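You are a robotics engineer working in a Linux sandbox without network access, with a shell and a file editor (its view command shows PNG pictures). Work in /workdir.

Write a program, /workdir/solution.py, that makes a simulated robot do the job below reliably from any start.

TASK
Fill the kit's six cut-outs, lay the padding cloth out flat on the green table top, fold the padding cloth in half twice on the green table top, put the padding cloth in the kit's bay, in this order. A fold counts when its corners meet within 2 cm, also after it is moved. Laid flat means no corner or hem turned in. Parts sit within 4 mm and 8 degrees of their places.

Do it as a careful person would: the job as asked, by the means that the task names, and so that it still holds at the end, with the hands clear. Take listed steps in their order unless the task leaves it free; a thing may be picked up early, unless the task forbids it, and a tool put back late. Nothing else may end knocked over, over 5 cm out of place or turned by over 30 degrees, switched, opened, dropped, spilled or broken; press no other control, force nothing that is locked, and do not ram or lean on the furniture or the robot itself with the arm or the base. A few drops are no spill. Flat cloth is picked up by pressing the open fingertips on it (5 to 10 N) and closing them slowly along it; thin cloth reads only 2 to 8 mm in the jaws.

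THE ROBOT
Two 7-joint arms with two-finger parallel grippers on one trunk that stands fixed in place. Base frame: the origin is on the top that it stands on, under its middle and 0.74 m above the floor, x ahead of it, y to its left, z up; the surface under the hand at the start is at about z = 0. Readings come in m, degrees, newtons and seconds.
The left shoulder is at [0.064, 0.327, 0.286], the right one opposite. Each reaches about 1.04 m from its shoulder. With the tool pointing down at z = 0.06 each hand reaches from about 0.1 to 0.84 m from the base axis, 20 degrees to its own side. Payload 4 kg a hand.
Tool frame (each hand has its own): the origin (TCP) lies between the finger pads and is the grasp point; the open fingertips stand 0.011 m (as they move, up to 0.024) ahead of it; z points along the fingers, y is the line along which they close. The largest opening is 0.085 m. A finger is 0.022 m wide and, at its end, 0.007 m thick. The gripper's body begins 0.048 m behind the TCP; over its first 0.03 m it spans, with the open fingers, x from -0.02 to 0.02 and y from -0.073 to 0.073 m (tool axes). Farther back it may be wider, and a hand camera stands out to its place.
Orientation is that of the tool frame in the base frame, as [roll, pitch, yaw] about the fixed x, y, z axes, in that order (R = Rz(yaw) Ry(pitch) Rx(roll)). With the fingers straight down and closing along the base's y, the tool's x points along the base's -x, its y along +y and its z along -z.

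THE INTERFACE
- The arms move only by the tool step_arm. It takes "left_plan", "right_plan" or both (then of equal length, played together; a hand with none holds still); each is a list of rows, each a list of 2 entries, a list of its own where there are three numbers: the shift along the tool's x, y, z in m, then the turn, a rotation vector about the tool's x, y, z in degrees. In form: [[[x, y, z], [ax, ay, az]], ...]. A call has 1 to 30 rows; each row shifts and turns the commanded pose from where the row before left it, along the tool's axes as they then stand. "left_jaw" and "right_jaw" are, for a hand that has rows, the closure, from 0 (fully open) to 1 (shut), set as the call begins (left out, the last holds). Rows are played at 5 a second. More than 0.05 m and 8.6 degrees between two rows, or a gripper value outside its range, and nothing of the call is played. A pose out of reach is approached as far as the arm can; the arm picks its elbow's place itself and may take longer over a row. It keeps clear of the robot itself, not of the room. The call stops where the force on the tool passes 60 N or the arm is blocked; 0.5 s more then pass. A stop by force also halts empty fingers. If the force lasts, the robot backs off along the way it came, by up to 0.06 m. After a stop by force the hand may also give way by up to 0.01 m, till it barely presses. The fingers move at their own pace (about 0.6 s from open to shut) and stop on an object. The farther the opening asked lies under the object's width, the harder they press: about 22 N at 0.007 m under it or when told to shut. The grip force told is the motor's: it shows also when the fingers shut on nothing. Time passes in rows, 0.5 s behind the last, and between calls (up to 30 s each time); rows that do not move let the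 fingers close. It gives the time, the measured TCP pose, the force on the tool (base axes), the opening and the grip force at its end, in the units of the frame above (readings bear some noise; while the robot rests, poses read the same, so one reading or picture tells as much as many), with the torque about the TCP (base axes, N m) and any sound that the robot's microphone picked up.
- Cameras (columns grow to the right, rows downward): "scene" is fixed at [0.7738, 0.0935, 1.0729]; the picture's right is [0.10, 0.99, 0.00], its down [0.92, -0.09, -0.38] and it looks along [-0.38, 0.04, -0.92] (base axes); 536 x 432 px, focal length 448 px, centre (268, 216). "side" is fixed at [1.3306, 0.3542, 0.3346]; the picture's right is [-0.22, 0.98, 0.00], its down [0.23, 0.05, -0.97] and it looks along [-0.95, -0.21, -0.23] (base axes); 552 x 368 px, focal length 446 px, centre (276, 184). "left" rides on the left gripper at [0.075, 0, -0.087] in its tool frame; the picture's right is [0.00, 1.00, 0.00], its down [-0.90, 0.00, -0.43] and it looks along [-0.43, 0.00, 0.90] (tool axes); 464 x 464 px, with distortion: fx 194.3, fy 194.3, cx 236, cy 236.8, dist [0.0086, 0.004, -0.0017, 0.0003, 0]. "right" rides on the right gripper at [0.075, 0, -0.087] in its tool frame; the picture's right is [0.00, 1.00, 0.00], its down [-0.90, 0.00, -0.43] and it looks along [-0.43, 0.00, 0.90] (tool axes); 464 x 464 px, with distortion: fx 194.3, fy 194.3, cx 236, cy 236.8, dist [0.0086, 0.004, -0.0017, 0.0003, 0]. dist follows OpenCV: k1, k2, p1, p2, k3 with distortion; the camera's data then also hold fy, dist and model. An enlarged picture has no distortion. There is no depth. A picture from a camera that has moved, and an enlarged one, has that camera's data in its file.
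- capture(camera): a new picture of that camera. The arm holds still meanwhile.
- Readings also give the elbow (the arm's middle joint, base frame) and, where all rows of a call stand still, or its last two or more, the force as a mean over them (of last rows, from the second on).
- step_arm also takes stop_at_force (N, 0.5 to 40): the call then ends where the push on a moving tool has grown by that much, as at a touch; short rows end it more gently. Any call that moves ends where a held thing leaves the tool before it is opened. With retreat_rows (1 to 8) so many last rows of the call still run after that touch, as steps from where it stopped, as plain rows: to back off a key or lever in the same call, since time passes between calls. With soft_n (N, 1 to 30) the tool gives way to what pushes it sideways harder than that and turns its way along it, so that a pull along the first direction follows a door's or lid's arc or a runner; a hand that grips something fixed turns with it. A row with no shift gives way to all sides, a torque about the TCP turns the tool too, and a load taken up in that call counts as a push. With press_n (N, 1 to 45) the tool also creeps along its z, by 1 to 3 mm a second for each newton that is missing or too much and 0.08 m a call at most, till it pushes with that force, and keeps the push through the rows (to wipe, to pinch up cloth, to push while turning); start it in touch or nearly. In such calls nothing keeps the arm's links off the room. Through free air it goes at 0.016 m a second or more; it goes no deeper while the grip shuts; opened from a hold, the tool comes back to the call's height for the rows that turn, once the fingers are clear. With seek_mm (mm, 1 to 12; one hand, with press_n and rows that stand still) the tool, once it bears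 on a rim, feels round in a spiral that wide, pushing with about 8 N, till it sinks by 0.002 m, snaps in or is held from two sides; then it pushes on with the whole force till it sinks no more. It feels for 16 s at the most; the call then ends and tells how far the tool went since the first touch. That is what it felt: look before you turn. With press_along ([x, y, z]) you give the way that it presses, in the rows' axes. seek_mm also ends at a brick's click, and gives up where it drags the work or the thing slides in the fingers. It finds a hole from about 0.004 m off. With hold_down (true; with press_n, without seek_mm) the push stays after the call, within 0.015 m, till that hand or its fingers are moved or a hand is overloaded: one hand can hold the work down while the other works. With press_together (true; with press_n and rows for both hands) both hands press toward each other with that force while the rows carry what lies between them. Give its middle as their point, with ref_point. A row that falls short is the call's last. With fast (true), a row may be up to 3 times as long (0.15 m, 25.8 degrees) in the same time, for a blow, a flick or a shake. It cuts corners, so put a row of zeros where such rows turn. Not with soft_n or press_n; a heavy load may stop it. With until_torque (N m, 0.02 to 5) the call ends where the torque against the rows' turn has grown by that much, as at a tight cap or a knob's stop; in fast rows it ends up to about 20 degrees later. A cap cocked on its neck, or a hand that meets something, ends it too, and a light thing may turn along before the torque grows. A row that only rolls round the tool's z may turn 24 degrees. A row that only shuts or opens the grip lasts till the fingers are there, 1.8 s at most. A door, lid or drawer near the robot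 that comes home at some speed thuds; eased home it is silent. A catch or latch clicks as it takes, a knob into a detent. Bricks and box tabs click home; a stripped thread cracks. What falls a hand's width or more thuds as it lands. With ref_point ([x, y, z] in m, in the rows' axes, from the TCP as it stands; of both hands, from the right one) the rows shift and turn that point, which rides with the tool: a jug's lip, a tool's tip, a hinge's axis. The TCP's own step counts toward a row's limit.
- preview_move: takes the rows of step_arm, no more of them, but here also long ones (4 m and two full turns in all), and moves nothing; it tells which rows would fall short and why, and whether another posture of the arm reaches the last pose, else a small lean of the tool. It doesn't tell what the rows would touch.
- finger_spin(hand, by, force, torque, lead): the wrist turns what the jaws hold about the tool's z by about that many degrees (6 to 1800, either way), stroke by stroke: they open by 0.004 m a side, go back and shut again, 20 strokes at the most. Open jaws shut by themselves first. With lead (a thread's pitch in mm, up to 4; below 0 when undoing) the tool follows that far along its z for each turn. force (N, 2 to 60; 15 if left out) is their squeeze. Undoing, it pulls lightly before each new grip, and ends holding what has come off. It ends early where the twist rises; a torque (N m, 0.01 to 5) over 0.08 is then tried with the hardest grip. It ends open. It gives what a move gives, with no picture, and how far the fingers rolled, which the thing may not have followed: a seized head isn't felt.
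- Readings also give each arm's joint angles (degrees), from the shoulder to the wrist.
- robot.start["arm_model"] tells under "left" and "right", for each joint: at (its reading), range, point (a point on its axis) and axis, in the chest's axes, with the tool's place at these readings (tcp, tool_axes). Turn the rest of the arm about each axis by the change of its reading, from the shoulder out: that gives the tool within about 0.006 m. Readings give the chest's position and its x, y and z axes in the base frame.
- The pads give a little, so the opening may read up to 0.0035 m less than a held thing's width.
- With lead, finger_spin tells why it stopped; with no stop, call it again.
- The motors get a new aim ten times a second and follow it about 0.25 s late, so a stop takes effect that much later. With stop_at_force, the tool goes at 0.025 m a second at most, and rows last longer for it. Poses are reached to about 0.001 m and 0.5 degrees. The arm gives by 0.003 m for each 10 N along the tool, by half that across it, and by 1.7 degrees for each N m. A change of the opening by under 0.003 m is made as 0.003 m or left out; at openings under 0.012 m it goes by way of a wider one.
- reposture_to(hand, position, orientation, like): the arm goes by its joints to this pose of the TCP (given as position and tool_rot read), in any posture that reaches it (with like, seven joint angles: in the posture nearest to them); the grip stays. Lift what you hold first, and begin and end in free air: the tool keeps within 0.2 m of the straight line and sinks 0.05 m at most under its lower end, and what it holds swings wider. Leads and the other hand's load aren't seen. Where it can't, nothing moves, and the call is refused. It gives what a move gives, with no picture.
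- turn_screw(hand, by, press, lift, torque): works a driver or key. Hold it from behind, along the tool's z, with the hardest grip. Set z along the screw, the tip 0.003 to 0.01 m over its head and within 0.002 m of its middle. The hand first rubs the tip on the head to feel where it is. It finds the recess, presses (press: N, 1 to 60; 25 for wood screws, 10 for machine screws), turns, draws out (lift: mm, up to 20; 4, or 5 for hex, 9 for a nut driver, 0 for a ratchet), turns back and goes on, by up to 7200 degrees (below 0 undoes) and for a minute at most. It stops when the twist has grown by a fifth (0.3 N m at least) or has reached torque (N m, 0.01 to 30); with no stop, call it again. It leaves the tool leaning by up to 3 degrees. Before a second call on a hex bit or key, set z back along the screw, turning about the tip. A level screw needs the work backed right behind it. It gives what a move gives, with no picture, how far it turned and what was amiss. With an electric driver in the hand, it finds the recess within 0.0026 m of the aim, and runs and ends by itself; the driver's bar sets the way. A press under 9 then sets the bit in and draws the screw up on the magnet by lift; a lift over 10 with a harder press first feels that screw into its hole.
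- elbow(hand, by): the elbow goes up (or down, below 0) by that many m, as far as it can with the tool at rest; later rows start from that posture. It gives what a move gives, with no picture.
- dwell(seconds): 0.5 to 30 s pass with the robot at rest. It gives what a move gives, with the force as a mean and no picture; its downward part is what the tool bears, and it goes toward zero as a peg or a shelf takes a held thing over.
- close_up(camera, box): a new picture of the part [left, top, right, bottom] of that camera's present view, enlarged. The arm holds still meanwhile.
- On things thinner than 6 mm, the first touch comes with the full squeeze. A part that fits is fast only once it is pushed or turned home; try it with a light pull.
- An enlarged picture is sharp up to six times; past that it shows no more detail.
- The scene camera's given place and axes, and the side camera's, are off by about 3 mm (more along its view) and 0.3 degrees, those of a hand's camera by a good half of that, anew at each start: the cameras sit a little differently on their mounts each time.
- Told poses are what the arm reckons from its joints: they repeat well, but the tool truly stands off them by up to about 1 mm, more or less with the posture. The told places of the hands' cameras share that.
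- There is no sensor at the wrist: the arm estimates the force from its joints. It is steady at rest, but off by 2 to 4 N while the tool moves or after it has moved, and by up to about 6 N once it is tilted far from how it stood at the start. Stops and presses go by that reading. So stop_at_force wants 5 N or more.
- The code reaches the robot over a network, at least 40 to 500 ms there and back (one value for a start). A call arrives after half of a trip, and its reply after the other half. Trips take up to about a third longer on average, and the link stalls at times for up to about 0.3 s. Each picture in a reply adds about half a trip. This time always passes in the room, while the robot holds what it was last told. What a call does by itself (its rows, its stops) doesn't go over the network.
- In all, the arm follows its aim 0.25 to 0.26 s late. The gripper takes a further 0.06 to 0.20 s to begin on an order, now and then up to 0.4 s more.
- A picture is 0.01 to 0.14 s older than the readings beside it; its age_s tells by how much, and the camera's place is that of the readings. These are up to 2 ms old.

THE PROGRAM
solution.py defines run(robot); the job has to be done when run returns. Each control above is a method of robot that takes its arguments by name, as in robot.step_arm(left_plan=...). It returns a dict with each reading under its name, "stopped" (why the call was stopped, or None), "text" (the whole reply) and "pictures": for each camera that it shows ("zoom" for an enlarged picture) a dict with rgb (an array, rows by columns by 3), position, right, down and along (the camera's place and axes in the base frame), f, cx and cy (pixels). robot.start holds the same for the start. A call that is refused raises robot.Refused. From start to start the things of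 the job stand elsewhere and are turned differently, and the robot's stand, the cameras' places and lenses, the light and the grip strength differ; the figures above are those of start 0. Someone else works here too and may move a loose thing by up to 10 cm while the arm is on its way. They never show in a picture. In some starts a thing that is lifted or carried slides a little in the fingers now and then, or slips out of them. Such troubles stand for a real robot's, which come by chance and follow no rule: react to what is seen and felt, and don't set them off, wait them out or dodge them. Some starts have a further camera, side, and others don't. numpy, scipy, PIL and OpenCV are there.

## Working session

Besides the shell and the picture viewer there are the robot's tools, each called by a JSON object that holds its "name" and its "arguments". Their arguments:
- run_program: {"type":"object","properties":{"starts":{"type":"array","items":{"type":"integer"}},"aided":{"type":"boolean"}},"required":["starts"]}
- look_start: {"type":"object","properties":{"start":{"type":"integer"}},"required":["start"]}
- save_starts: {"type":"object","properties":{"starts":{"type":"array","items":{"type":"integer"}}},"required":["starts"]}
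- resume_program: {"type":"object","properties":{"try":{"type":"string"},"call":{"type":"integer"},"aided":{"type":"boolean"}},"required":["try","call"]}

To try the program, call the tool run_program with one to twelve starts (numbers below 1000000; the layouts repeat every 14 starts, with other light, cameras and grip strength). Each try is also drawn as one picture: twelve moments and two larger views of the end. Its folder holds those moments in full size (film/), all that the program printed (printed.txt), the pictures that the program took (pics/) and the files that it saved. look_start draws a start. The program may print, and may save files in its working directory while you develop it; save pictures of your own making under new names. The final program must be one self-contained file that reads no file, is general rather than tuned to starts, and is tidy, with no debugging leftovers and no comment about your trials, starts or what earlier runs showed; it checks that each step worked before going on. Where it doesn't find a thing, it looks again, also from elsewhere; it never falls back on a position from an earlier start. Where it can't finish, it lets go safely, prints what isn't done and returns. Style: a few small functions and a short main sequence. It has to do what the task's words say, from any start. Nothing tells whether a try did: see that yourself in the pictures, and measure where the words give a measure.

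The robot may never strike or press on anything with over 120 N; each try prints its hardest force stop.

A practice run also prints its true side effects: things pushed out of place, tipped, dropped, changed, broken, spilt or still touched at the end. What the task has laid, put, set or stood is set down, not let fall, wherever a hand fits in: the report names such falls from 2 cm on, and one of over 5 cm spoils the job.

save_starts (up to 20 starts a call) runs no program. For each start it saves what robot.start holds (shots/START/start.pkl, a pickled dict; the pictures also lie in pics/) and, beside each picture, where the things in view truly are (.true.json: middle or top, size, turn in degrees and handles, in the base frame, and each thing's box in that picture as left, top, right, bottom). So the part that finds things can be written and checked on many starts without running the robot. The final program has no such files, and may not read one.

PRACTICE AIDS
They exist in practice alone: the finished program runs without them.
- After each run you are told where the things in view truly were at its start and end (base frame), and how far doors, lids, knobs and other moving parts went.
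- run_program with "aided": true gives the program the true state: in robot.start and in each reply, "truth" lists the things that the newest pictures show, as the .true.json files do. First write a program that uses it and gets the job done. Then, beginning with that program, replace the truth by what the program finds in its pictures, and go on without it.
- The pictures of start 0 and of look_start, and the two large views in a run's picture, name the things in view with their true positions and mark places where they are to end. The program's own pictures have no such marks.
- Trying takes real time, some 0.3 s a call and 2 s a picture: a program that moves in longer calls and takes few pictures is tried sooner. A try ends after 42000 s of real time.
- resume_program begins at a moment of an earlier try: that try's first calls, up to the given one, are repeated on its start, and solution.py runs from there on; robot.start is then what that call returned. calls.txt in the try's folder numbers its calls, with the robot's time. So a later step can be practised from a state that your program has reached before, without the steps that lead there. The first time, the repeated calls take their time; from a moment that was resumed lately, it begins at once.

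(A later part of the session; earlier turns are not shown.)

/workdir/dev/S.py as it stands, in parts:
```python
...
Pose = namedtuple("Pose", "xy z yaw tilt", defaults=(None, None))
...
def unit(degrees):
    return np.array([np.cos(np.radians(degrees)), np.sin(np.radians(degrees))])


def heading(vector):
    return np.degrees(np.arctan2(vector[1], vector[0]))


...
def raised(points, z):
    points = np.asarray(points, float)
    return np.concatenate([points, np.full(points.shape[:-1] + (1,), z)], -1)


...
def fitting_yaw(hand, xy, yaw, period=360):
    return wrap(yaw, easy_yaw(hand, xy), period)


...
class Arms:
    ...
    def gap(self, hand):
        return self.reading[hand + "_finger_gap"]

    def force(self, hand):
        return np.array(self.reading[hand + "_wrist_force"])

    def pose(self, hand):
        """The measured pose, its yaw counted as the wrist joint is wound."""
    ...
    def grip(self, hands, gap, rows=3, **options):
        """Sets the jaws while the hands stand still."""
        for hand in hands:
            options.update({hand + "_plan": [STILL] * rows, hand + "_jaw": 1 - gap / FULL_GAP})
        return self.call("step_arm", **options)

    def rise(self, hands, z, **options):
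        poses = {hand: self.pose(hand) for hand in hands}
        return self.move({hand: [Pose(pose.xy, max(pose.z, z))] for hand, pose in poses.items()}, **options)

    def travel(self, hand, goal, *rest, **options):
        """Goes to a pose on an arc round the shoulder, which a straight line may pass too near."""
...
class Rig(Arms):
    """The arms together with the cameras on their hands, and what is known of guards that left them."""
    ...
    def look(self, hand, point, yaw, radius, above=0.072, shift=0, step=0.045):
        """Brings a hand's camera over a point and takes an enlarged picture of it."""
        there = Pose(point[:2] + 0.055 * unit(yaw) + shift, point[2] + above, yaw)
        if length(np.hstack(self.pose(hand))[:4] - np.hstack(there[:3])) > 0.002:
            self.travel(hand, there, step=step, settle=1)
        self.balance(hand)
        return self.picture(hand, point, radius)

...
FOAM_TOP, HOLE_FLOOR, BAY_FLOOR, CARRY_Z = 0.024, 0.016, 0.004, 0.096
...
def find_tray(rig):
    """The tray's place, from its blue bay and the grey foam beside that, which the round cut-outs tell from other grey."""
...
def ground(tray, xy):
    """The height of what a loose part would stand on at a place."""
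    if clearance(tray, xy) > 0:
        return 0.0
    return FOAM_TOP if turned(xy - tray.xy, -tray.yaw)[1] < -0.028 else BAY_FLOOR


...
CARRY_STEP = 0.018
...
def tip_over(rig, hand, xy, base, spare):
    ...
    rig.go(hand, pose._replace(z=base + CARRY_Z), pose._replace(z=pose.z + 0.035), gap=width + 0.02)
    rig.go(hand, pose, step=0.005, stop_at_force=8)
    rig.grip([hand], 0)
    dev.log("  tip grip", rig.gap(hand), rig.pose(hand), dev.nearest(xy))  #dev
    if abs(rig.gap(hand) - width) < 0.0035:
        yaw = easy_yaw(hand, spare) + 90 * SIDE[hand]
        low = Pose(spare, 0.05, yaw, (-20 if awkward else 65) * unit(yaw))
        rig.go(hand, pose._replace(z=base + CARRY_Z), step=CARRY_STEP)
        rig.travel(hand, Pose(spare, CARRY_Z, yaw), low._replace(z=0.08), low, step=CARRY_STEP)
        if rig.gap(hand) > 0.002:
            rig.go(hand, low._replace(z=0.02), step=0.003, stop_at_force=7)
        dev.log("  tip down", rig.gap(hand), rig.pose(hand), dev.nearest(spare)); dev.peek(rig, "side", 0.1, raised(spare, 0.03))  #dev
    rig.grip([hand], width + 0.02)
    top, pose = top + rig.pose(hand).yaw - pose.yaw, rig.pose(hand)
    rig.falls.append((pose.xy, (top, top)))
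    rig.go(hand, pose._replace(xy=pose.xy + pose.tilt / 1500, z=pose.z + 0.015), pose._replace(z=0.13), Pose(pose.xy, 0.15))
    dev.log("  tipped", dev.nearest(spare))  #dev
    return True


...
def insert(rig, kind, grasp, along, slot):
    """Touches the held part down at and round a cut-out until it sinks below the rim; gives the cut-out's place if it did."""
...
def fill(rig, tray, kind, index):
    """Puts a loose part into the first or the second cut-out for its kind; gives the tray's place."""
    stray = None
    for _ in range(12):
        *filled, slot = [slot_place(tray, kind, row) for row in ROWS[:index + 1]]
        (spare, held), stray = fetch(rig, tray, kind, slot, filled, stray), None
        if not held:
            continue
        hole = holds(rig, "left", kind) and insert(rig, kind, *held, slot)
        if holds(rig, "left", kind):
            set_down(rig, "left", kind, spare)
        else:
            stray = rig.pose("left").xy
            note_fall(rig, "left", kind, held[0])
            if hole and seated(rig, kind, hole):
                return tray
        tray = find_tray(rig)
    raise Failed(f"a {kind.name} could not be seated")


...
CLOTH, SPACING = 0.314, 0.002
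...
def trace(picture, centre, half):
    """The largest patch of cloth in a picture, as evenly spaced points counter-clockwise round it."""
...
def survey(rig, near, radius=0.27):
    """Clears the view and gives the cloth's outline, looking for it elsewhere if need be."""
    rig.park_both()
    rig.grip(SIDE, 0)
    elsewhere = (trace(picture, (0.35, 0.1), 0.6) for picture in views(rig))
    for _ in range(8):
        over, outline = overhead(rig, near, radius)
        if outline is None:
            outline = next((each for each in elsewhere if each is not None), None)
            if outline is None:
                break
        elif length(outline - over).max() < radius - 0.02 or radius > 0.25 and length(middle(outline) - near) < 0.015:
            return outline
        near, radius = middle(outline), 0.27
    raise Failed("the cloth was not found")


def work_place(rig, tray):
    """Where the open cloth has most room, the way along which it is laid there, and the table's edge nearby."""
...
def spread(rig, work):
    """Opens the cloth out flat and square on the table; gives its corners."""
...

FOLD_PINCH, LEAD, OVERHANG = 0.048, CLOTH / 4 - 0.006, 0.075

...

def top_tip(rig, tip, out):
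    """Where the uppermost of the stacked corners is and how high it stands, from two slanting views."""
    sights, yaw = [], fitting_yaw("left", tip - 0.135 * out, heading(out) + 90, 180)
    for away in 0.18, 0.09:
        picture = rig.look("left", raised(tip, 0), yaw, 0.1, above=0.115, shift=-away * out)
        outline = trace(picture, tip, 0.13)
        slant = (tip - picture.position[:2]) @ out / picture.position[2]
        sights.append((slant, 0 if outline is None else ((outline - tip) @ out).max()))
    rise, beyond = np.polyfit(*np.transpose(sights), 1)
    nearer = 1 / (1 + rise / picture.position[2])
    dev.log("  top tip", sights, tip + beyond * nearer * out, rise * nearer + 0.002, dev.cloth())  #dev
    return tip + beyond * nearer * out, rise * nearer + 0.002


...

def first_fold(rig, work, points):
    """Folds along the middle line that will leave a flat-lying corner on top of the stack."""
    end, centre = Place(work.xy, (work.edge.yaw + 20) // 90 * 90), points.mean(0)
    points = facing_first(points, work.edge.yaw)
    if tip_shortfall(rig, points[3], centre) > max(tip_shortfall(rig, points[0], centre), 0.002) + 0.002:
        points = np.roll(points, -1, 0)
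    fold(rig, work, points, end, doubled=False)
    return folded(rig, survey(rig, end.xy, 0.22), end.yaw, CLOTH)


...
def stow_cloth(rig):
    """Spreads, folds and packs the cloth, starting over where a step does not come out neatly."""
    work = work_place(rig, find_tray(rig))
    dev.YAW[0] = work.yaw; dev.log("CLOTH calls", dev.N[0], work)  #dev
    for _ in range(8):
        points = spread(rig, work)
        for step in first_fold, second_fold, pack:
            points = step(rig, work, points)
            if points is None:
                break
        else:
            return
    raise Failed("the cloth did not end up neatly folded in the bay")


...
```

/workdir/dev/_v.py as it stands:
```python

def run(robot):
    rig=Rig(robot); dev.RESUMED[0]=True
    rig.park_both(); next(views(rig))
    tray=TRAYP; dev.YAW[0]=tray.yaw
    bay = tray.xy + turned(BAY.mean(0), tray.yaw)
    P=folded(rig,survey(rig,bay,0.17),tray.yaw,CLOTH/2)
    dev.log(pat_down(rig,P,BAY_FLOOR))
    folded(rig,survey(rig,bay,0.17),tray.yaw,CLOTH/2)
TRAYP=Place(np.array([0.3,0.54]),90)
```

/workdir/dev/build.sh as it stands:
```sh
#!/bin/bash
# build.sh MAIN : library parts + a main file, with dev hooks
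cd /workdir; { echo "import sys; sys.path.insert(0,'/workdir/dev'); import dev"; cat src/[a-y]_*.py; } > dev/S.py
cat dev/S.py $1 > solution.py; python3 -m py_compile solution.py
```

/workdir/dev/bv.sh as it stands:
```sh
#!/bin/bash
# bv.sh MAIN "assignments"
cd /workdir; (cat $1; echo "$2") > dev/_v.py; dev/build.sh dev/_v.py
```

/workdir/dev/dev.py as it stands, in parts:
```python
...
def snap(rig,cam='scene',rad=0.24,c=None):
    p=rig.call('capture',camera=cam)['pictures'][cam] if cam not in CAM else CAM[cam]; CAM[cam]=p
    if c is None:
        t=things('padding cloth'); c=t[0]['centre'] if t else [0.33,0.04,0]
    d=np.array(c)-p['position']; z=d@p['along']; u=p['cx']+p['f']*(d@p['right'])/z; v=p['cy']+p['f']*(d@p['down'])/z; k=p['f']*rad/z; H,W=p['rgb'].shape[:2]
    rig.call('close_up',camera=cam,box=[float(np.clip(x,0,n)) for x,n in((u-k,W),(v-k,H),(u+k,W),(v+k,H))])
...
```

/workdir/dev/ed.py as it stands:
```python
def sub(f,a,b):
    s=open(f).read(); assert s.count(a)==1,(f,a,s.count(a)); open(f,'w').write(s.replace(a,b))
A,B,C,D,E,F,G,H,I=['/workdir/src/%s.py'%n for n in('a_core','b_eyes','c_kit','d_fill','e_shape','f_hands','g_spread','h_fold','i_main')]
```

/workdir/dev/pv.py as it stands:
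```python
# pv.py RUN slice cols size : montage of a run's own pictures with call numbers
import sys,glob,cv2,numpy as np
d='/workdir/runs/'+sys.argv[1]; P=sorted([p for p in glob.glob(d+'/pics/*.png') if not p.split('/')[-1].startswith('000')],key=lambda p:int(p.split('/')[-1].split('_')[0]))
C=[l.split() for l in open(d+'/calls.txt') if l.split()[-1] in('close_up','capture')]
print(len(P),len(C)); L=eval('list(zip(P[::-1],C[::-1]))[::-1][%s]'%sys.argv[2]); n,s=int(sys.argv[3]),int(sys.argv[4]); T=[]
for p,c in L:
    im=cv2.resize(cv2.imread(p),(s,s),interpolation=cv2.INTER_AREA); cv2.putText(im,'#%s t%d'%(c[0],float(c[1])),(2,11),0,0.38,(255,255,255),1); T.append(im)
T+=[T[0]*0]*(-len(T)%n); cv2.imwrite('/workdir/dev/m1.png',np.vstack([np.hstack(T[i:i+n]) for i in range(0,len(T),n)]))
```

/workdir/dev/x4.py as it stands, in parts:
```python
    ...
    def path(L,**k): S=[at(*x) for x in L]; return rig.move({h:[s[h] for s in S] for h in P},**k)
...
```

View /workdir/dev/m1.png

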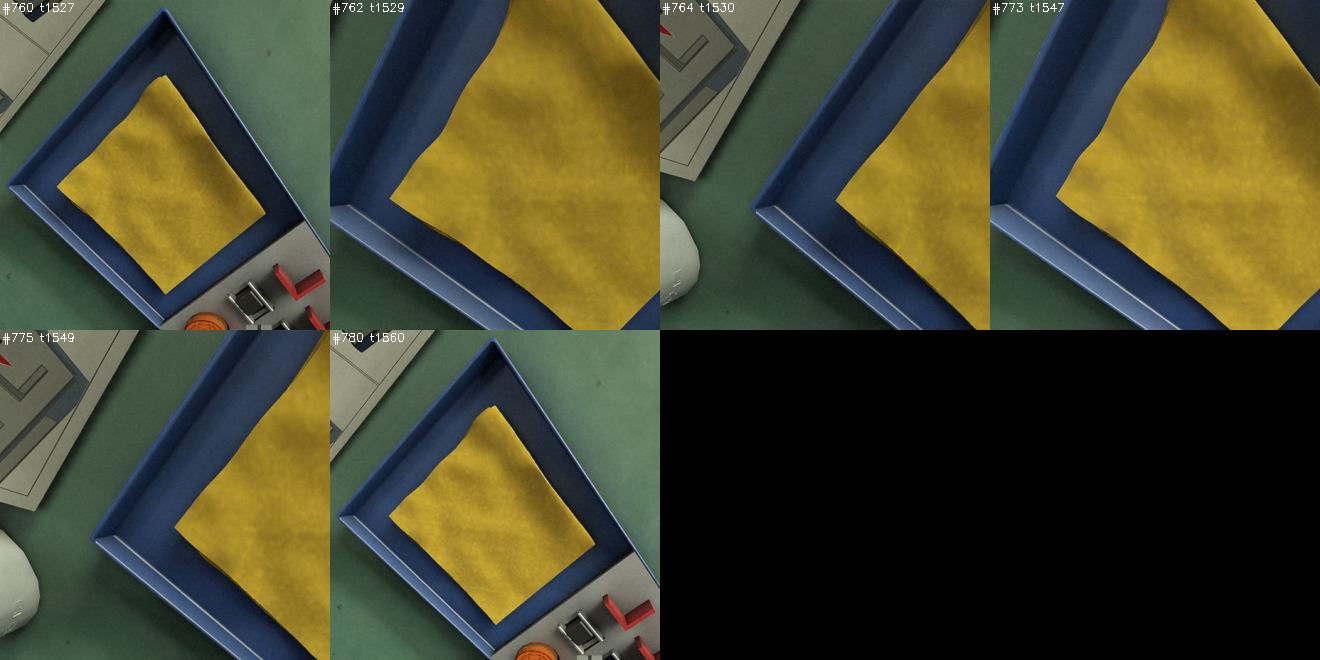

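```bash
cd /workdir && python3 - <<'E'
import sys; sys.path.insert(0,'dev')
from ed import *
s=open(H).read(); a=s.index('def top_tip'); b=s.index('def first_fold')
s=s[:a]+'''def stack_height(rig, work, points):
    """How high the uppermost of the four stacked corners stands, from two slanting views of it."""
    tip, out, sights = points[2], unit(heading(points[2] - points[0])), []
    yaw = fitting_yaw("left", tip - 0.135 * out, heading(out) + 90, 180)
    for away in 0.18, 0.09:
        picture = rig.look("left", raised(tip, 0), yaw, 0.1, above=0.115, shift=-away * out)
        outline, eye = trace(picture, tip, 0.13), picture.position
        beyond = 0 if outline is None else ((outline - tip) @ out).max()
        sights.append((((tip - eye[:2]) @ out + beyond) / eye[2], beyond))
    dev.log("  HEIGHT", sights, np.polyfit(*np.transpose(sights), 1)[0] + 0.002); dev.cl("height")  #dev
    return np.polyfit(*np.transpose(sights), 1)[0] + 0.002 - ground(work.tray, tip)


'''+s[b:]
open(H,'w').write(s)
sub(I,'''    for _ in range(8):
        points = spread(rig, work)
''','''    for attempt in range(8):
        points = spread(rig, work)
''')
sub(I,'''            if points is None:
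                break
''','''            if points is None or step is not first_fold and stack_height(rig, work, points) > STACK + attempt / 1000:
                break
''')
sub(H,"FOLD_PINCH, LEAD, OVERHANG = 0.048, CLOTH / 4 - 0.006, 0.075","FOLD_PINCH, LEAD, OVERHANG, STACK = 0.048, CLOTH / 4 - 0.006, 0.075, 0.0165")
E
cat > dev/x44.py <<'E'

def stow_cloth(rig):
    dev.log("falls",rig.falls); dev.log(work_place(rig,find_tray(rig)))
E
dev/bv.sh dev/x44.py ""
```

```text
(no output)
```

{"name": "run_program", "arguments": {"starts": [57,75,46,52,48,13,6,31,35], "aided": true}}

```text
start 57: the program ran to its end; ended at 296 s after 145 calls; force stops 0; side effects: none; picture: runs/128_start57/film.png
truly, at the start (base frame, m): lashing coil middle [0.487, 0.115, 0.013], turned -172.0 degrees; small cam buckle middle [0.365, 0.107, 0.01], turned 15.0 degrees; edge guard middle [0.468, -0.074, 0.018], turned -124.0 degrees; lashing coil middle [0.368, 0.233, 0.013], turned 60.0 degrees; small cam buckle middle [0.398, 0.024, 0.01], turned 176.0 degrees; edge guard middle [0.591, 0.073, 0.018], turned -91.0 degrees; padding cloth middle [0.121, -0.167, 0.022], its own corners [[0.09, -0.264, 0.007], [0.153, -0.201, 0.002], [0.199, -0.129, 0.001], [0.06, -0.129, 0.001]], 19% lying open; green table top top [0.276, 0.163, 0.0], turned 45.0 degrees; kit's bay top [0.54, 0.365, 0.004], turned 45.0 degrees; kit tray middle [0.594, 0.311, 0.012], turned 45.0 degrees; leaflet middle [0.345, 0.511, 0.133], turned 50.0 degrees
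truly, at the end (base frame, m): lashing coil middle [0.646, 0.166, 0.029], turned 158.0 degrees; small cam buckle middle [0.649, 0.264, 0.026], turned 45.0 degrees; edge guard middle [0.699, 0.312, 0.034], turned 45.0 degrees; lashing coil middle [0.598, 0.214, 0.029], turned 30.0 degrees; small cam buckle middle [0.697, 0.217, 0.026], turned 45.0 degrees; edge guard middle [0.747, 0.264, 0.034], turned 45.0 degrees; padding cloth middle [0.121, -0.167, 0.022], its own corners [[0.09, -0.264, 0.007], [0.153, -0.201, 0.002], [0.199, -0.129, 0.001], [0.06, -0.129, 0.001]], 19% lying open; green table top top [0.276, 0.163, 0.0], turned 45.0 degrees; kit's bay top [0.54, 0.365, 0.004], turned 45.0 degrees; leaflet middle [0.345, 0.511, 0.133], turned 50.0 degrees; kit tray middle [0.594, 0.311, 0.012], turned 45.0 degrees

start 75: the program ran to its end; ended at 241 s after 159 calls; force stops 0; side effects: none; picture: runs/128_start75/film.png
truly, at the start (base frame, m): lashing coil middle [0.341, -0.062, 0.013], turned -38.0 degrees; small cam buckle middle [0.601, 0.069, 0.01], turned -159.0 degrees; edge guard middle [0.186, 0.062, 0.018], turned -162.0 degrees; lashing coil middle [0.351, 0.047, 0.013], turned -44.0 degrees; small cam buckle middle [0.403, 0.187, 0.01], turned -38.0 degrees; edge guard middle [0.447, 0.035, 0.018], turned 69.0 degrees; padding cloth middle [0.12, -0.141, 0.019], its own corners [[0.095, -0.249, 0.005], [0.162, -0.186, 0.002], [0.2, -0.114, 0.001], [0.063, -0.093, 0.001]], 23% lying open; green table top top [0.276, 0.163, 0.0], turned 45.0 degrees; kit's bay top [0.54, 0.365, 0.004], turned 45.0 degrees; leaflet middle [0.346, 0.546, 0.133], turned 43.0 degrees; kit tray middle [0.594, 0.311, 0.012], turned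 45.0 degrees
truly, at the end (base frame, m): lashing coil middle [0.598, 0.214, 0.029], turned -38.0 degrees; small cam buckle middle [0.648, 0.264, 0.026], turned 45.0 degrees; edge guard middle [0.697, 0.312, 0.034], turned 45.0 degrees; lashing coil middle [0.646, 0.166, 0.029], turned -44.0 degrees; small cam buckle middle [0.697, 0.216, 0.026], turned 45.0 degrees; edge guard middle [0.746, 0.266, 0.034], turned 45.0 degrees; padding cloth middle [0.12, -0.141, 0.019], its own corners [[0.095, -0.249, 0.005], [0.162, -0.186, 0.002], [0.2, -0.114, 0.001], [0.063, -0.093, 0.001]], 23% lying open; green table top top [0.276, 0.163, 0.0], turned 45.0 degrees; kit's bay top [0.54, 0.365, 0.004], turned 45.0 degrees; leaflet middle [0.346, 0.546, 0.133], turned 43.0 degrees; kit tray middle [0.594, 0.311, 0.012], turned 45.0 degrees

start 46: the program ran to its end; ended at 471 s after 258 calls; force stops 0; side effects: none; picture: runs/128_start46/film.png
truly, at the start (base frame, m): lashing coil middle [0.509, 0.104, 0.013], turned 129.0 degrees; small cam buckle middle [0.34, 0.132, 0.01], turned -16.0 degrees; edge guard middle [0.486, -0.018, 0.018], turned 13.0 degrees; lashing coil middle [0.379, 0.256, 0.013], turned -100.0 degrees; small cam buckle middle [0.436, 0.079, 0.01], turned -143.0 degrees; edge guard middle [0.334, 0.036, 0.018], turned 63.0 degrees; padding cloth middle [0.167, -0.138, 0.021], its own corners [[0.11, -0.229, 0.006], [0.203, -0.184, 0.001], [0.263, -0.138, 0.001], [0.111, -0.067, 0.001]], 22% lying open; green table top top [0.276, 0.163, 0.0], turned 45.0 degrees; kit's bay top [0.54, 0.365, 0.004], turned 45.0 degrees; leaflet middle [0.396, 0.585, 0.133], turned 41.0 degrees; kit tray middle [0.594, 0.311,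 0.012], turned 45.0 degrees
truly, at the end (base frame, m): lashing coil middle [0.599, 0.213, 0.029], turned 99.0 degrees; small cam buckle middle [0.648, 0.264, 0.026], turned 46.0 degrees; edge guard middle [0.745, 0.264, 0.034], turned 45.0 degrees; lashing coil middle [0.646, 0.165, 0.029], turned -129.0 degrees; small cam buckle middle [0.698, 0.216, 0.026], turned 45.0 degrees; edge guard middle [0.698, 0.312, 0.034], turned 135.0 degrees; padding cloth middle [0.167, -0.138, 0.021], its own corners [[0.11, -0.229, 0.006], [0.203, -0.184, 0.001], [0.263, -0.138, 0.001], [0.111, -0.067, 0.001]], 22% lying open; green table top top [0.276, 0.163, 0.0], turned 45.0 degrees; kit's bay top [0.54, 0.365, 0.004], turned 45.0 degrees; leaflet middle [0.396, 0.585, 0.133], turned 41.0 degrees; kit tray middle [0.594, 0.311, 0.012], turned 45.0 degrees

start 52: the program ran to its end; ended at 309 s after 201 calls; force stops 0; side effects: none; picture: runs/128_start52/film.png
truly, at the start (base frame, m): lashing coil middle [0.393, 0.048, 0.013], turned -27.0 degrees; small cam buckle middle [0.545, 0.123, 0.01], turned 92.0 degrees; edge guard middle [0.252, -0.107, 0.018], turned -47.0 degrees; lashing coil middle [0.171, 0.151, 0.013], turned -49.0 degrees; small cam buckle middle [0.336, 0.121, 0.01], turned -166.0 degrees; edge guard middle [0.43, 0.223, 0.018], turned -177.0 degrees; padding cloth middle [0.153, -0.123, 0.023], its own corners [[0.11, -0.205, 0.009], [0.194, -0.164, 0.001], [0.25, -0.079, 0.03], [0.088, -0.075, 0.003]], 22% lying open; green table top top [0.276, 0.163, 0.0], turned 45.0 degrees; kit's bay top [0.54, 0.365, 0.004], turned 45.0 degrees; leaflet middle [0.359, 0.525, 0.133], turned 47.0 degrees; kit tray middle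 [0.594, 0.311, 0.012], turned 45.0 degrees
truly, at the end (base frame, m): lashing coil middle [0.647, 0.167, 0.029], turned -56.0 degrees; small cam buckle middle [0.697, 0.217, 0.026], turned 45.0 degrees; edge guard middle [0.697, 0.314, 0.034], turned 45.0 degrees; lashing coil middle [0.598, 0.215, 0.029], turned -50.0 degrees; small cam buckle middle [0.649, 0.266, 0.026], turned 45.0 degrees; edge guard middle [0.744, 0.266, 0.034], turned 45.0 degrees; padding cloth middle [0.152, -0.123, 0.022], its own corners [[0.11, -0.205, 0.009], [0.194, -0.164, 0.001], [0.244, -0.127, 0.001], [0.088, -0.074, 0.002]], 23% lying open; green table top top [0.276, 0.163, 0.0], turned 45.0 degrees; kit's bay top [0.54, 0.365, 0.004], turned 45.0 degrees; leaflet middle [0.359, 0.525, 0.133], turned 47.0 degrees; kit tray middle [0.594, 0.311, 0.012], turned 45.0 degrees

start 48: the program ran to its end; ended at 501 s after 285 calls; force stops 0; side effects: none; picture: runs/128_start48/film.png
truly, at the start (base frame, m): lashing coil middle [0.355, 0.203, 0.013], turned -131.0 degrees; small cam buckle middle [0.214, 0.258, 0.01], turned -112.0 degrees; edge guard middle [0.213, 0.154, 0.018], turned -160.0 degrees; lashing coil middle [0.459, 0.156, 0.013], turned 172.0 degrees; small cam buckle middle [0.32, 0.302, 0.01], turned 117.0 degrees; edge guard middle [0.236, 0.348, 0.018], turned 94.0 degrees; padding cloth middle [0.34, -0.082, 0.018], its own corners [[0.393, -0.167, 0.01], [0.397, -0.079, 0.001], [0.371, 0.002, 0.001], [0.249, -0.101, 0.001]], 23% lying open; green table top top [0.18, 0.21, 0.0], turned 90.0 degrees; kit's bay top [0.224, 0.54, 0.004], turned 90.0 degrees; kit tray middle [0.3, 0.54, 0.012], turned 90.0 degrees
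truly, at the end (base frame, m): lashing coil middle [0.371, 0.474, 0.029], turned -116.0 degrees; small cam buckle middle [0.44, 0.545, 0.026], turned 90.0 degrees; edge guard middle [0.441, 0.613, 0.034], turned 90.0 degrees; lashing coil middle [0.439, 0.474, 0.029], turned -172.0 degrees; small cam buckle middle [0.372, 0.546, 0.026], turned 89.0 degrees; edge guard middle [0.371, 0.613, 0.034], turned 91.0 degrees; padding cloth middle [0.34, -0.082, 0.018], its own corners [[0.393, -0.167, 0.01], [0.397, -0.079, 0.001], [0.371, 0.002, 0.001], [0.249, -0.101, 0.001]], 23% lying open; green table top top [0.18, 0.21, 0.0], turned 90.0 degrees; kit's bay top [0.224, 0.54, 0.004], turned 90.0 degrees; kit tray middle [0.3, 0.54, 0.012], turned 90.0 degrees

start 13: the program ran to its end; ended at 388 s after 194 calls; force stops 0; side effects: none; picture: runs/128_start13/film.png
truly, at the start (base frame, m): lashing coil middle [0.233, 0.25, 0.013], turned -151.0 degrees; small cam buckle middle [0.475, 0.165, 0.01], turned -175.0 degrees; edge guard middle [0.552, 0.05, 0.018], turned -114.0 degrees; lashing coil middle [0.566, 0.281, 0.013], turned -61.0 degrees; small cam buckle middle [0.467, 0.052, 0.01], turned -164.0 degrees; edge guard middle [0.382, 0.096, 0.018], turned -41.0 degrees; padding cloth middle [0.441, -0.08, 0.024], its own corners [[0.484, -0.185, 0.005], [0.497, -0.083, 0.001], [0.475, 0.017, 0.001], [0.378, -0.087, 0.001]], 20% lying open; green table top top [0.28, 0.21, 0.0], turned 90.0 degrees; kit's bay top [0.324, 0.54, 0.004], turned 90.0 degrees; kit tray middle [0.4, 0.54, 0.012], turned 90.0 degrees; leaflet middle [0.09, 0.625, 0.133], turned 93.0 degrees
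truly, at the end (base frame, m): lashing coil middle [0.473, 0.474, 0.029], turned -91.0 degrees; small cam buckle middle [0.472, 0.546, 0.026], turned 90.0 degrees; edge guard middle [0.54, 0.615, 0.034], turned 90.0 degrees; lashing coil middle [0.54, 0.474, 0.029], turned -62.0 degrees; small cam buckle middle [0.54, 0.547, 0.026], turned 90.0 degrees; edge guard middle [0.472, 0.615, 0.034], turned 90.0 degrees; padding cloth middle [0.441, -0.08, 0.024], its own corners [[0.484, -0.185, 0.005], [0.497, -0.083, 0.001], [0.475, 0.017, 0.001], [0.378, -0.087, 0.001]], 20% lying open; green table top top [0.28, 0.21, 0.0], turned 90.0 degrees; kit's bay top [0.324, 0.54, 0.004], turned 90.0 degrees; kit tray middle [0.4, 0.54, 0.012], turned 90.0 degrees

start 6: the program ran to its end; ended at 735 s after 408 calls; force stops 0; side effects: none; picture: runs/128_start6/film.png
truly, at the start (base frame, m): lashing coil middle [0.355, 0.203, 0.013], turned -131.0 degrees; small cam buckle middle [0.214, 0.258, 0.01], turned -112.0 degrees; edge guard middle [0.213, 0.154, 0.018], turned -160.0 degrees; lashing coil middle [0.459, 0.156, 0.013], turned 172.0 degrees; small cam buckle middle [0.32, 0.302, 0.01], turned 117.0 degrees; edge guard middle [0.236, 0.348, 0.018], turned 94.0 degrees; padding cloth middle [0.34, -0.082, 0.018], its own corners [[0.393, -0.167, 0.01], [0.397, -0.079, 0.001], [0.371, 0.002, 0.001], [0.249, -0.101, 0.001]], 23% lying open; green table top top [0.18, 0.21, 0.0], turned 90.0 degrees; kit's bay top [0.224, 0.54, 0.004], turned 90.0 degrees; kit tray middle [0.3, 0.54, 0.012], turned 90.0 degrees
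truly, at the end (base frame, m): lashing coil middle [0.372, 0.473, 0.029], turned -116.0 degrees; small cam buckle middle [0.372, 0.546, 0.026], turned 90.0 degrees; edge guard middle [0.373, 0.614, 0.034], turned 90.0 degrees; lashing coil middle [0.44, 0.474, 0.029], turned -173.0 degrees; small cam buckle middle [0.44, 0.546, 0.026], turned 90.0 degrees; edge guard middle [0.441, 0.614, 0.034], turned 90.0 degrees; padding cloth middle [0.335, -0.085, 0.017], its own corners [[0.393, -0.168, 0.01], [0.397, -0.079, 0.001], [0.37, -0.01, 0.001], [0.247, -0.101, 0.002]], 23% lying open; green table top top [0.18, 0.21, 0.0], turned 90.0 degrees; kit's bay top [0.224, 0.54, 0.004], turned 90.0 degrees; kit tray middle [0.3, 0.54, 0.012], turned 90.0 degrees

start 31: the program ran to its end; ended at 456 s after 251 calls; force stops 0; side effects: none; picture: runs/128_start31/film.png
truly, at the start (base frame, m): lashing coil middle [0.368, 0.213, 0.013], turned -141.0 degrees; small cam buckle middle [0.326, 0.369, 0.01], turned 124.0 degrees; edge guard middle [0.485, 0.094, 0.018], turned -43.0 degrees; lashing coil middle [0.118, 0.136, 0.013], turned 160.0 degrees; small cam buckle middle [0.196, 0.33, 0.01], turned -97.0 degrees; edge guard middle [0.476, 0.227, 0.018], turned 156.0 degrees; padding cloth middle [0.261, -0.113, 0.018], its own corners [[0.325, -0.204, 0.004], [0.312, -0.101, 0.001], [0.286, -0.021, 0.001], [0.169, -0.121, 0.002]], 22% lying open; green table top top [0.18, 0.21, 0.0], turned 90.0 degrees; kit's bay top [0.224, 0.54, 0.004], turned 90.0 degrees; kit tray middle [0.3, 0.54, 0.012], turned 90.0 degrees
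truly, at the end (base frame, m): lashing coil middle [0.44, 0.475, 0.029], turned -119.0 degrees; small cam buckle middle [0.439, 0.546, 0.026], turned 90.0 degrees; edge guard middle [0.372, 0.614, 0.034], turned 90.0 degrees; lashing coil middle [0.372, 0.475, 0.029], turned -144.0 degrees; small cam buckle middle [0.371, 0.547, 0.026], turned 90.0 degrees; edge guard middle [0.44, 0.614, 0.034], turned 90.0 degrees; padding cloth middle [0.261, -0.113, 0.018], its own corners [[0.325, -0.204, 0.004], [0.312, -0.101, 0.001], [0.286, -0.021, 0.001], [0.169, -0.121, 0.002]], 22% lying open; green table top top [0.18, 0.21, 0.0], turned 90.0 degrees; kit's bay top [0.224, 0.54, 0.004], turned 90.0 degrees; kit tray middle [0.3, 0.54, 0.012], turned 90.0 degrees

start 35: the program ran to its end; ended at 237 s after 143 calls; force stops 0; side effects: none; picture: runs/128_start35/film.png
truly, at the start (base frame, m): lashing coil middle [0.572, 0.062, 0.013], turned 118.0 degrees; small cam buckle middle [0.273, 0.035, 0.01], turned -6.0 degrees; edge guard middle [0.44, 0.181, 0.018], turned 156.0 degrees; lashing coil middle [0.367, 0.122, 0.013], turned 69.0 degrees; small cam buckle middle [0.36, -0.013, 0.01], turned -59.0 degrees; edge guard middle [0.467, 0.093, 0.018], turned 22.0 degrees; padding cloth middle [0.186, -0.1, 0.019], its own corners [[0.198, -0.21, 0.009], [0.24, -0.13, 0.001], [0.261, -0.043, 0.001], [0.109, -0.061, 0.002]], 23% lying open; green table top top [0.276, 0.163, 0.0], turned 45.0 degrees; kit's bay top [0.54, 0.365, 0.004], turned 45.0 degrees; leaflet middle [0.293, 0.488, 0.133], turned 52.0 degrees; kit tray middle [0.594, 0.311, 0.012], turned 45.0 degrees
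truly, at the end (base frame, m): lashing coil middle [0.646, 0.165, 0.029], turned 103.0 degrees; small cam buckle middle [0.649, 0.264, 0.026], turned 45.0 degrees; edge guard middle [0.745, 0.264, 0.034], turned 46.0 degrees; lashing coil middle [0.598, 0.214, 0.029], turned 54.0 degrees; small cam buckle middle [0.696, 0.217, 0.026], turned 45.0 degrees; edge guard middle [0.698, 0.312, 0.034], turned 45.0 degrees; padding cloth middle [0.186, -0.1, 0.019], its own corners [[0.198, -0.21, 0.009], [0.24, -0.13, 0.001], [0.261, -0.043, 0.001], [0.109, -0.061, 0.002]], 23% lying open; green table top top [0.276, 0.163, 0.0], turned 45.0 degrees; kit's bay top [0.54, 0.365, 0.004], turned 45.0 degrees; leaflet middle [0.293, 0.488, 0.133], turned 52.0 degrees; kit tray middle [0.594, 0.311, 0.012], turned 45.0 degrees
```

```bash
cd /workdir; for f in runs/128_*/log.txt; do echo "== $f"; grep -E "FILL guard|stopped:|lying|tip grip|tip down|tipped|seated|FAILED|short" $f | sed -n '/FILL guard/,$p' | sed 's/; the commanded.*//' | cut -c1-150 | head -40; grep " tray " $f | tail -1; done
```

```text
== runs/128_start13/log.txt
  264 FILL guard 0
  315   seated [[1.4224 0.3208] 0.06117] [0.849 0.8026] [[0.54 0.615 0.034] 90 0]
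  315 FILL guard 1
  367   seated [[1.7654 0.0866] -0.2536] [0.8666 0.8026] [[0.472 0.615 0.034] 90 0]
  372 tray 0.7577 [[0.399 0.549] 90] [0.7306 0.7577 0.2448 0.2466]
== runs/128_start31/log.txt
  364 FILL guard 0
  400   seated [[-0.0137  0.6859] -0.1826] [0.9114 0.9868] [[0.44 0.614 0.034] 90 0]
  400 FILL guard 1
  437   seated [[0.525  0.4662] 0.4036] [0.8433 0.9868] [[0.372 0.614 0.034] 90 0]
  442 tray 0.7206 [[0.297 0.546] 90] [0.6777 0.7206 0.3884 0.1856]
== runs/128_start35/log.txt
  154 FILL guard 0
  193   seated [[-0.0151 -0.4061] -0.1141] [0.8774 0.9737] [[0.745 0.264 0.034] 46 0]
  193 FILL guard 1
  222   seated [[-0.1126 -0.7066] -0.01256] [0.8008 0.75] [[0.698 0.312 0.034] 45 0]
  225 tray 0.7733 [[0.594 0.315] 45] [0.7733 0.3052 0.3573 0.05682]
== runs/128_start46/log.txt
  200 FILL guard 0
  233   seated [[-0.3204 -0.0621] 0.04262] [0.7957 1] [[0.745 0.264 0.034] 45 0]
  233 FILL guard 1
  250    stopped: stopped in row 2 (left hand): the held thing left the tool
  285   lying 0.9669 [[0.332  0.0814] 160] True other 0.714 [[0.332 0.082 0.004] 71 90]
  292   tip grip 0.0352 [[0.3311 0.0794] 0.0342 69.94 [ -6.6472 -18.758 ]] [[0.332 0.082 0.004] 71 90]
  299    stopped: stopped in row 22 (left hand): the held thing left the tool
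  299   tip down 0 [[0.4404 0.0327] 0.0943 231.8 [-1.0345 -1.4764]] [[0.537 0.088 0.004] 118 90]
  303   tipped [[0.537 0.088 0.004] 118 90]
  334   lying 0.9716 [[0.5371 0.0877] 28] True other 0.7545 [[0.537 0.088 0.004] 118 90]
  341   tip grip 0.0349 [[0.5382 0.0859] 0.0341 118.1 [  9.2401 -17.7386]] [[0.537 0.088 0.004] 118 90]
  351   tip down 0.0349 [[0.428  0.1669] 0.0343 246.2 [-26.3665 -59.4126]] [[0.44 0.194 0.028] 66 90]
  356   tipped [[0.436 0.186 0.02] 66 90]
  369   lying 0.9656 [[0.4284 0.1693] 336] False other 0.7752 [[0.436 0.186 0.02] 66 90]
  375   tip grip 0.0048 [[0.4364 0.1649] 0.0342 155.5 [18.1928 -8.0667]] [[0.435 0.184 0.02] 66 90]
  383   tip down 0.0051 [[0.4119 0.0636] 0.0343 232.9 [11.9013 16.0747]] [[0.392 0.067 0.02] 143 90]
  387   tipped [[0.392 0.066 0.02] 143 90]
  395   lying 0.9659 [[0.4062 0.0553] 52] False other 0.7804 [[0.392 0.066 0.02] 143 90]
  403   tip grip 0.0048 [[0.4006 0.0487] 0.0336 52.44 [-12.1021 -16.0495]] [[0.392 0.067 0.02] 142 90]
  415   tip down 0.0048 [[0.5203 0.0683] 0.0302 240.3 [-32.4129 -56.8029]] [[0.542 0.071 0.019] -30 175]
  421   tipped [[0.542 0.07 0.018] -31 180]
  455   seated [[-0.2288 -0.3847] 0.0876] [0.7767 0.9605] [[0.698 0.312 0.034] 135 180]
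  458 tray 0.7891 [[0.597 0.315] 45] [0.7891 0.3078 0.2916 0.03926]
== runs/128_start48/log.txt
  263 FILL guard 0
  377   seated [[-0.5096 -0.1184] -0.1222] [0.9072 0.9342] [[0.441 0.613 0.034] 90 0]
  377 FILL guard 1
  484   seated [[-0.1959 -0.2328] 0.2705] [0.8806 0.9737] [[0.371 0.613 0.034] 91 0]
  488 tray 0.6911 [[0.3   0.543] 90] [0.6613 0.6911 0.4032 0.2504]
== runs/128_start52/log.txt
  215 FILL guard 0
  246   seated [[0.1662 0.3296] 0.4779] [0.9091 0.9605] [[0.744 0.266 0.034] 45 0]
  246 FILL guard 1
  294   seated [[0.3225 0.3176] 0.2289] [0.8301 0.7763] [[0.697 0.314 0.034] 45 0]
  297 tray 0.7864 [[0.594 0.312] 45] [0.7864 0.3043 0.1582 0.04436]
== runs/128_start57/log.txt
  181 FILL guard 0
  221   seated [[ 1.809  -0.7322] 0.1986] [0.7886 0.8289] [[0.747 0.264 0.034] 45 0]
  221 FILL guard 1
  278   seated [[ 1.9758 -0.7392] 0.1563] [0.7843 0.8816] [[0.699 0.312 0.034] 45 0]
  281 tray 0.8431 [[0.597 0.315] 45] [0.8431 0.577 0.1812 0.5291]
== runs/128_start6/log.txt
  278 FILL guard 0
  357   seated [[-0.0064 -0.7094] -0.0493] [0.9093 0.9211] [[0.441 0.614 0.034] 90 0]
  357 FILL guard 1
  428    stopped: stopped in row 20 (left hand): the held thing left the tool
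  436   lying 0.9584 [[0.4734 0.2031] 12] True other 0.7809 [[0.474 0.204 0.004] -77 90]
  443   tip grip 0.0348 [[0.4733 0.2007] 0.0341 102.4 [  4.1596 -19.8702]] [[0.473 0.204 0.004] -78 90]
  454   tip down 0.0348 [[0.4317 0.0799] 0.0341 236.3 [-36.0524 -54.326 ]] [[0.449 0.105 0.028] 56 90]
  460   tipped [[0.442 0.096 0.02] -124 90]
  492   lying 0.9615 [[0.4333 0.0801] 328] False other 0.7189 [[0.442 0.096 0.02] -124 90]
  498   tip grip 0 [[0.4404 0.0761] 0.0339 147.8 [ 16.7546 -10.551 ]] [[0.432 0.195 0.02] -124 90]
  501   tipped [[0.432 0.195 0.02] -124 90]
  507   lying 0.9393 [[0.4226 0.1803] 324] False other 0.7064 [[0.432 0.195 0.02] -124 90]
  514   tip grip 0.0048 [[0.4303 0.1746] 0.0347 144 [ 16.1803 -11.7557]] [[0.432 0.195 0.02] -166 90]
  521   tip down 0.0048 [[0.4403 0.0714] 0.0345 235.6 [11.2151 16.5599]] [[0.419 0.072 0.02] 104 90]
  525   tipped [[0.419 0.072 0.02] -34 90]
  532   lying 0.9521 [[0.4337 0.0612] 56] False other 0.7496 [[0.419 0.072 0.02] -34 90]
  540   tip grip 0.0048 [[0.429 0.054] 0.0346 56.07 [-11.2127 -16.3204]] [[0.42 0.072 0.02] 173 90]
  550    stopped: stopped in row 6 (left hand): the held thing left the tool
  550   tip down 0 [[0.4357 0.204 ] 0.0611 251.7 [-20.8846 -61.7674]] [[0.464 0.145 0.004] -180 90]
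  555   tipped [[0.464 0.145 0.004] -180 90]
  584   lying 0.9615 [[0.4643 0.1441] 92] True other 0.8973 [[0.464 0.145 0.004] -180 90]
  590   tip grip 0.0353 [[0.4667 0.1444] 0.0342 182 [20.0948  0.4974]] [[0.464 0.144 0.004] -179 90]
  599   tip down 0.0353 [[0.4518 0.0195] 0.0334 231.7 [-40.4736 -50.99  ]] [[0.471 0.043 0.028] 52 91]
  604   tipped [[0.47 0.044 0.02] 51 90]
  626   lying 0.9452 [[0.4594 0.0296] 320] False other 0.7534 [[0.47 0.044 0.02] 51 90]
  632   tip grip 0.0048 [[0.4664 0.0242] 0.0329 140 [ 15.0034 -12.4562]] [[0.471 0.043 0.02] 50 90]
  634    stopped: stopped in row 4 (left hand): the held thing left the tool
  638   tip down 0 [[0.364  0.1079] 0.0499 234.1 [11.6102 16.0388]] [[0.471 0.043 0.02] 50 90]
  642   tipped [[0.471 0.043 0.02] 50 90]
  663   lying 0.9645 [[0.4597 0.0284] 320] False other 0.7535 [[0.471 0.043 0.02] 50 90]
  670   tip grip 0.0048 [[0.4668 0.0229] 0.0334 139.7 [ 15.1008 -12.8064]] [[0.471 0.042 0.02] 50 90]
  679   tip down 0.0048 [[0.3681 0.1109] 0.0301 235.1 [-37.2945 -53.4805]] [[0.361 0.131 0.019] 145 5]
  684   tipped [[0.36 0.131 0.018] 146 0]
  718   seated [[ 0.4392 -0.5346] 0.2477] [0.9007 0.9342] [[0.373 0.614 0.034] 90 0]
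  722 tray 0.727 [[0.303 0.543] 90] [0.6918 0.727 0.2825 0.3486]
== runs/128_start75/log.txt
  162 FILL guard 0
  190   seated [[0.5446 0.4097] 0.2253] [0.9103 0.75] [[0.746 0.266 0.034] 45 0]
  190 FILL guard 1
  227   seated [[-0.2662 -0.0062] 0.3206] [0.786 0.9474] [[0.697 0.312 0.034] 45 0]
  229 tray 0.7774 [[0.597 0.315] 45] [0.7774 0.3166 0.2372 0.05056]
```

```bash
cd /workdir && python3 - <<'E'
import sys; sys.path.insert(0,'dev')
from ed import *
sub(D,'''        rig.travel(hand, Pose(spare, CARRY_Z, yaw), low._replace(z=0.08), low, step=CARRY_STEP)
''','''        if rig.gap(hand) > 0.002:
            rig.travel(hand, Pose(spare, CARRY_Z, yaw), low._replace(z=0.08), low, step=CARRY_STEP)
''')
sub(D,"for _ in range(12):","for _ in range(18):")
E
sed -n 1308,1340p runs/122_start73/calls.txt | tr '\n' ';'; python3 dev/pv.py 122_start73 -14: 5 300
```

```text
1308 2701.7 s step_arm;1309 2702.9 s step_arm;1310 2704.6 s step_arm;1311 2706.1 s step_arm;1312 2707.9 s step_arm;1313 2711.6 s step_arm;1314 2714.4 s step_arm;1315 2718.2 s step_arm;1316 2718.4 s close_up;1317 2719.4 s step_arm;1318 2720.9 s step_arm;1319 2722.8 s step_arm;1320 2724.1 s step_arm;1321 2725.4 s step_arm;1322 2726.6 s step_arm;1323 2727.9 s step_arm;1324 2729.2 s step_arm;1325 2730.4 s step_arm;1326 2731.9 s step_arm;1327 2734.1 s step_arm;1328 2735.6 s step_arm;1329 2737.6 s step_arm;1330 2741.2 s step_arm;1331 2743.8 s step_arm;1332 2747.5 s step_arm;1333 2747.7 s close_up;1334 2751.0 s step_arm;1335 2751.2 s capture;1336 2754.8 s step_arm;1337 2755.0 s capture;1338 2759.3 s step_arm;1339 2759.5 s capture;1340 2762.9 s step_arm;131 131
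```

View /workdir/dev/m1.png

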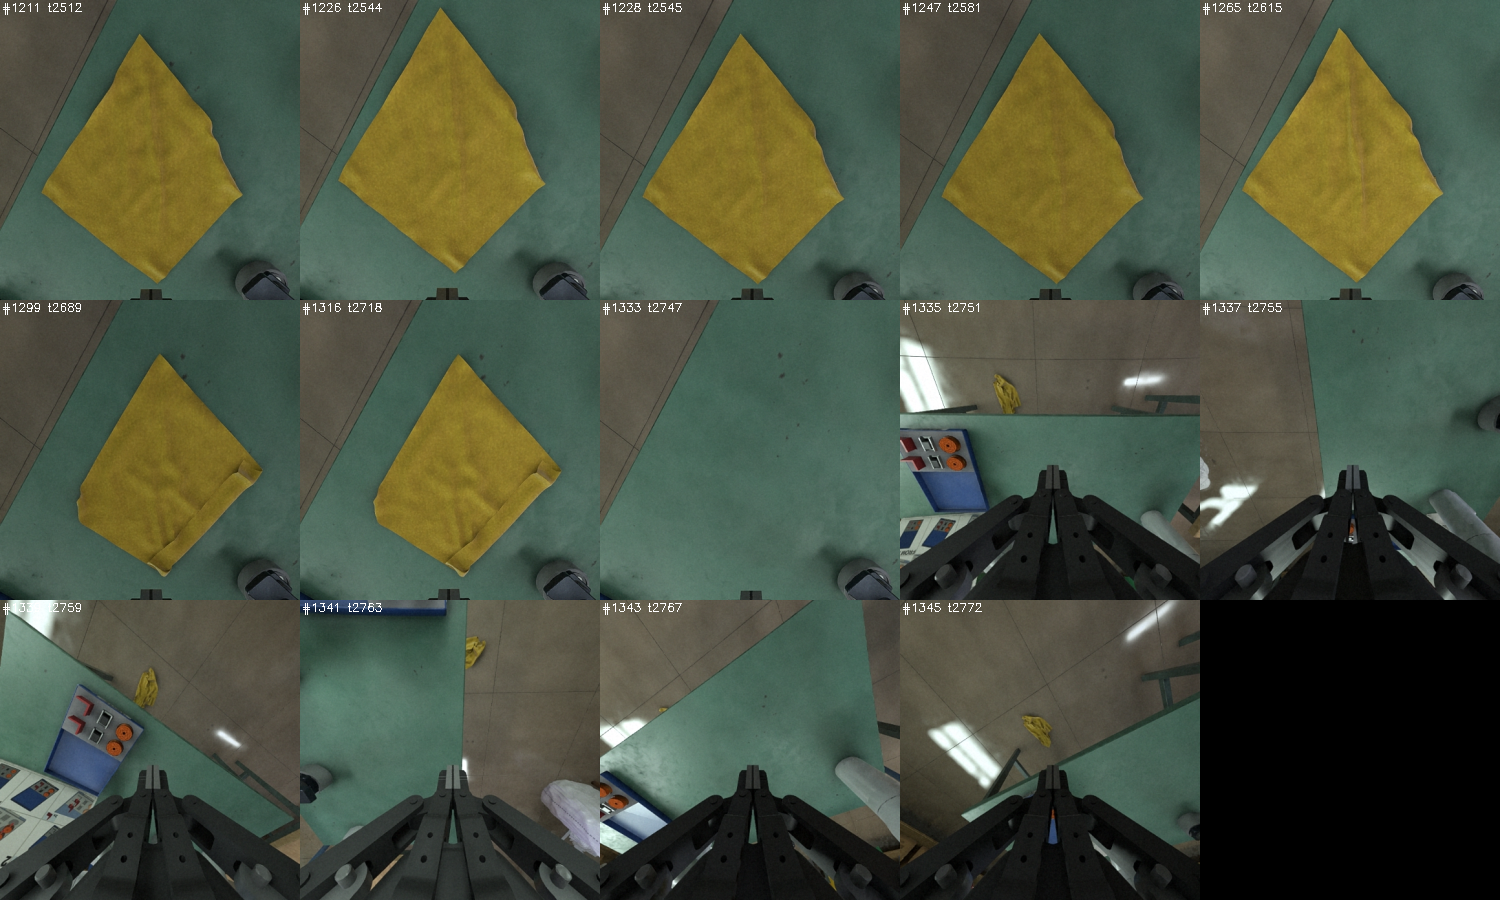

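```bash
cd /workdir && cat > dev/x45.py <<'E'

def shot(rig,tag):
    try:
        rig.picture("left")
        p=rig.pose("left"); dev.snap(rig,"scene",0.12,[*p.xy,p.z-0.02]); dev.cl(tag); dev.log("gap",rig.gap("left"),rig.force("left"),p)
        dev.snap(rig,"side",0.09,[*p.xy,p.z-0.02])
    except Exception as e: dev.log("err",e)
def run(robot):
    rig=Rig(robot); dev.RESUMED[0]=True; dev.YAW[0]=0
    shot(rig,"pressed")
    for z in 0.06,0.13:
        rig.rise(["left"],z,step=0.012 if z<0.1 else 0.045); shot(rig,"z %g"%z)
    for g in GAPS:
        rig.grip(["left"],g); shot(rig,"gap %g"%g)
    rig.rise(["left"],0.25); shot(rig,"high")
GAPS=(0,0.04,0)
E
dev/bv.sh dev/x45.py ""
```

```text
(no output)
```

{"name": "resume_program", "arguments": {"try": "122_start73", "call": 1327, "aided": true}}

```text
start 73: the program ran to its end; ended at 2750 s after 29 calls; force stops 0; side effects: none; picture: runs/129_start73/film.png
truly, at the start (base frame, m): lashing coil middle [0.368, 0.213, 0.013], turned -141.0 degrees; small cam buckle middle [0.326, 0.369, 0.01], turned 124.0 degrees; edge guard middle [0.485, 0.094, 0.018], turned -43.0 degrees; lashing coil middle [0.118, 0.136, 0.013], turned 160.0 degrees; small cam buckle middle [0.196, 0.33, 0.01], turned -97.0 degrees; edge guard middle [0.476, 0.227, 0.018], turned 156.0 degrees; padding cloth middle [0.261, -0.113, 0.018], its own corners [[0.325, -0.204, 0.004], [0.312, -0.101, 0.001], [0.286, -0.021, 0.001], [0.169, -0.121, 0.002]], 22% lying open; green table top top [0.18, 0.21, 0.0], turned 90.0 degrees; kit's bay top [0.224, 0.54, 0.004], turned 90.0 degrees; kit tray middle [0.3, 0.54, 0.012], turned 90.0 degrees
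truly, at the end (base frame, m): lashing coil middle [0.44, 0.474, 0.029], turned -126.0 degrees; small cam buckle middle [0.439, 0.546, 0.026], turned 90.0 degrees; edge guard middle [0.372, 0.614, 0.034], turned 90.0 degrees; lashing coil middle [0.372, 0.474, 0.029], turned -156.0 degrees; small cam buckle middle [0.371, 0.546, 0.026], turned 90.0 degrees; edge guard middle [0.441, 0.615, 0.034], turned 90.0 degrees; padding cloth middle [0.34, 0.033, 0.008], its own corners [[0.302, 0.159, 0.003], [0.282, -0.107, 0.007], [0.501, -0.07, 0.001], [0.431, 0.146, 0.002]], 66% lying open; green table top top [0.18, 0.21, 0.0], turned 90.0 degrees; kit's bay top [0.224, 0.54, 0.004], turned 90.0 degrees
```

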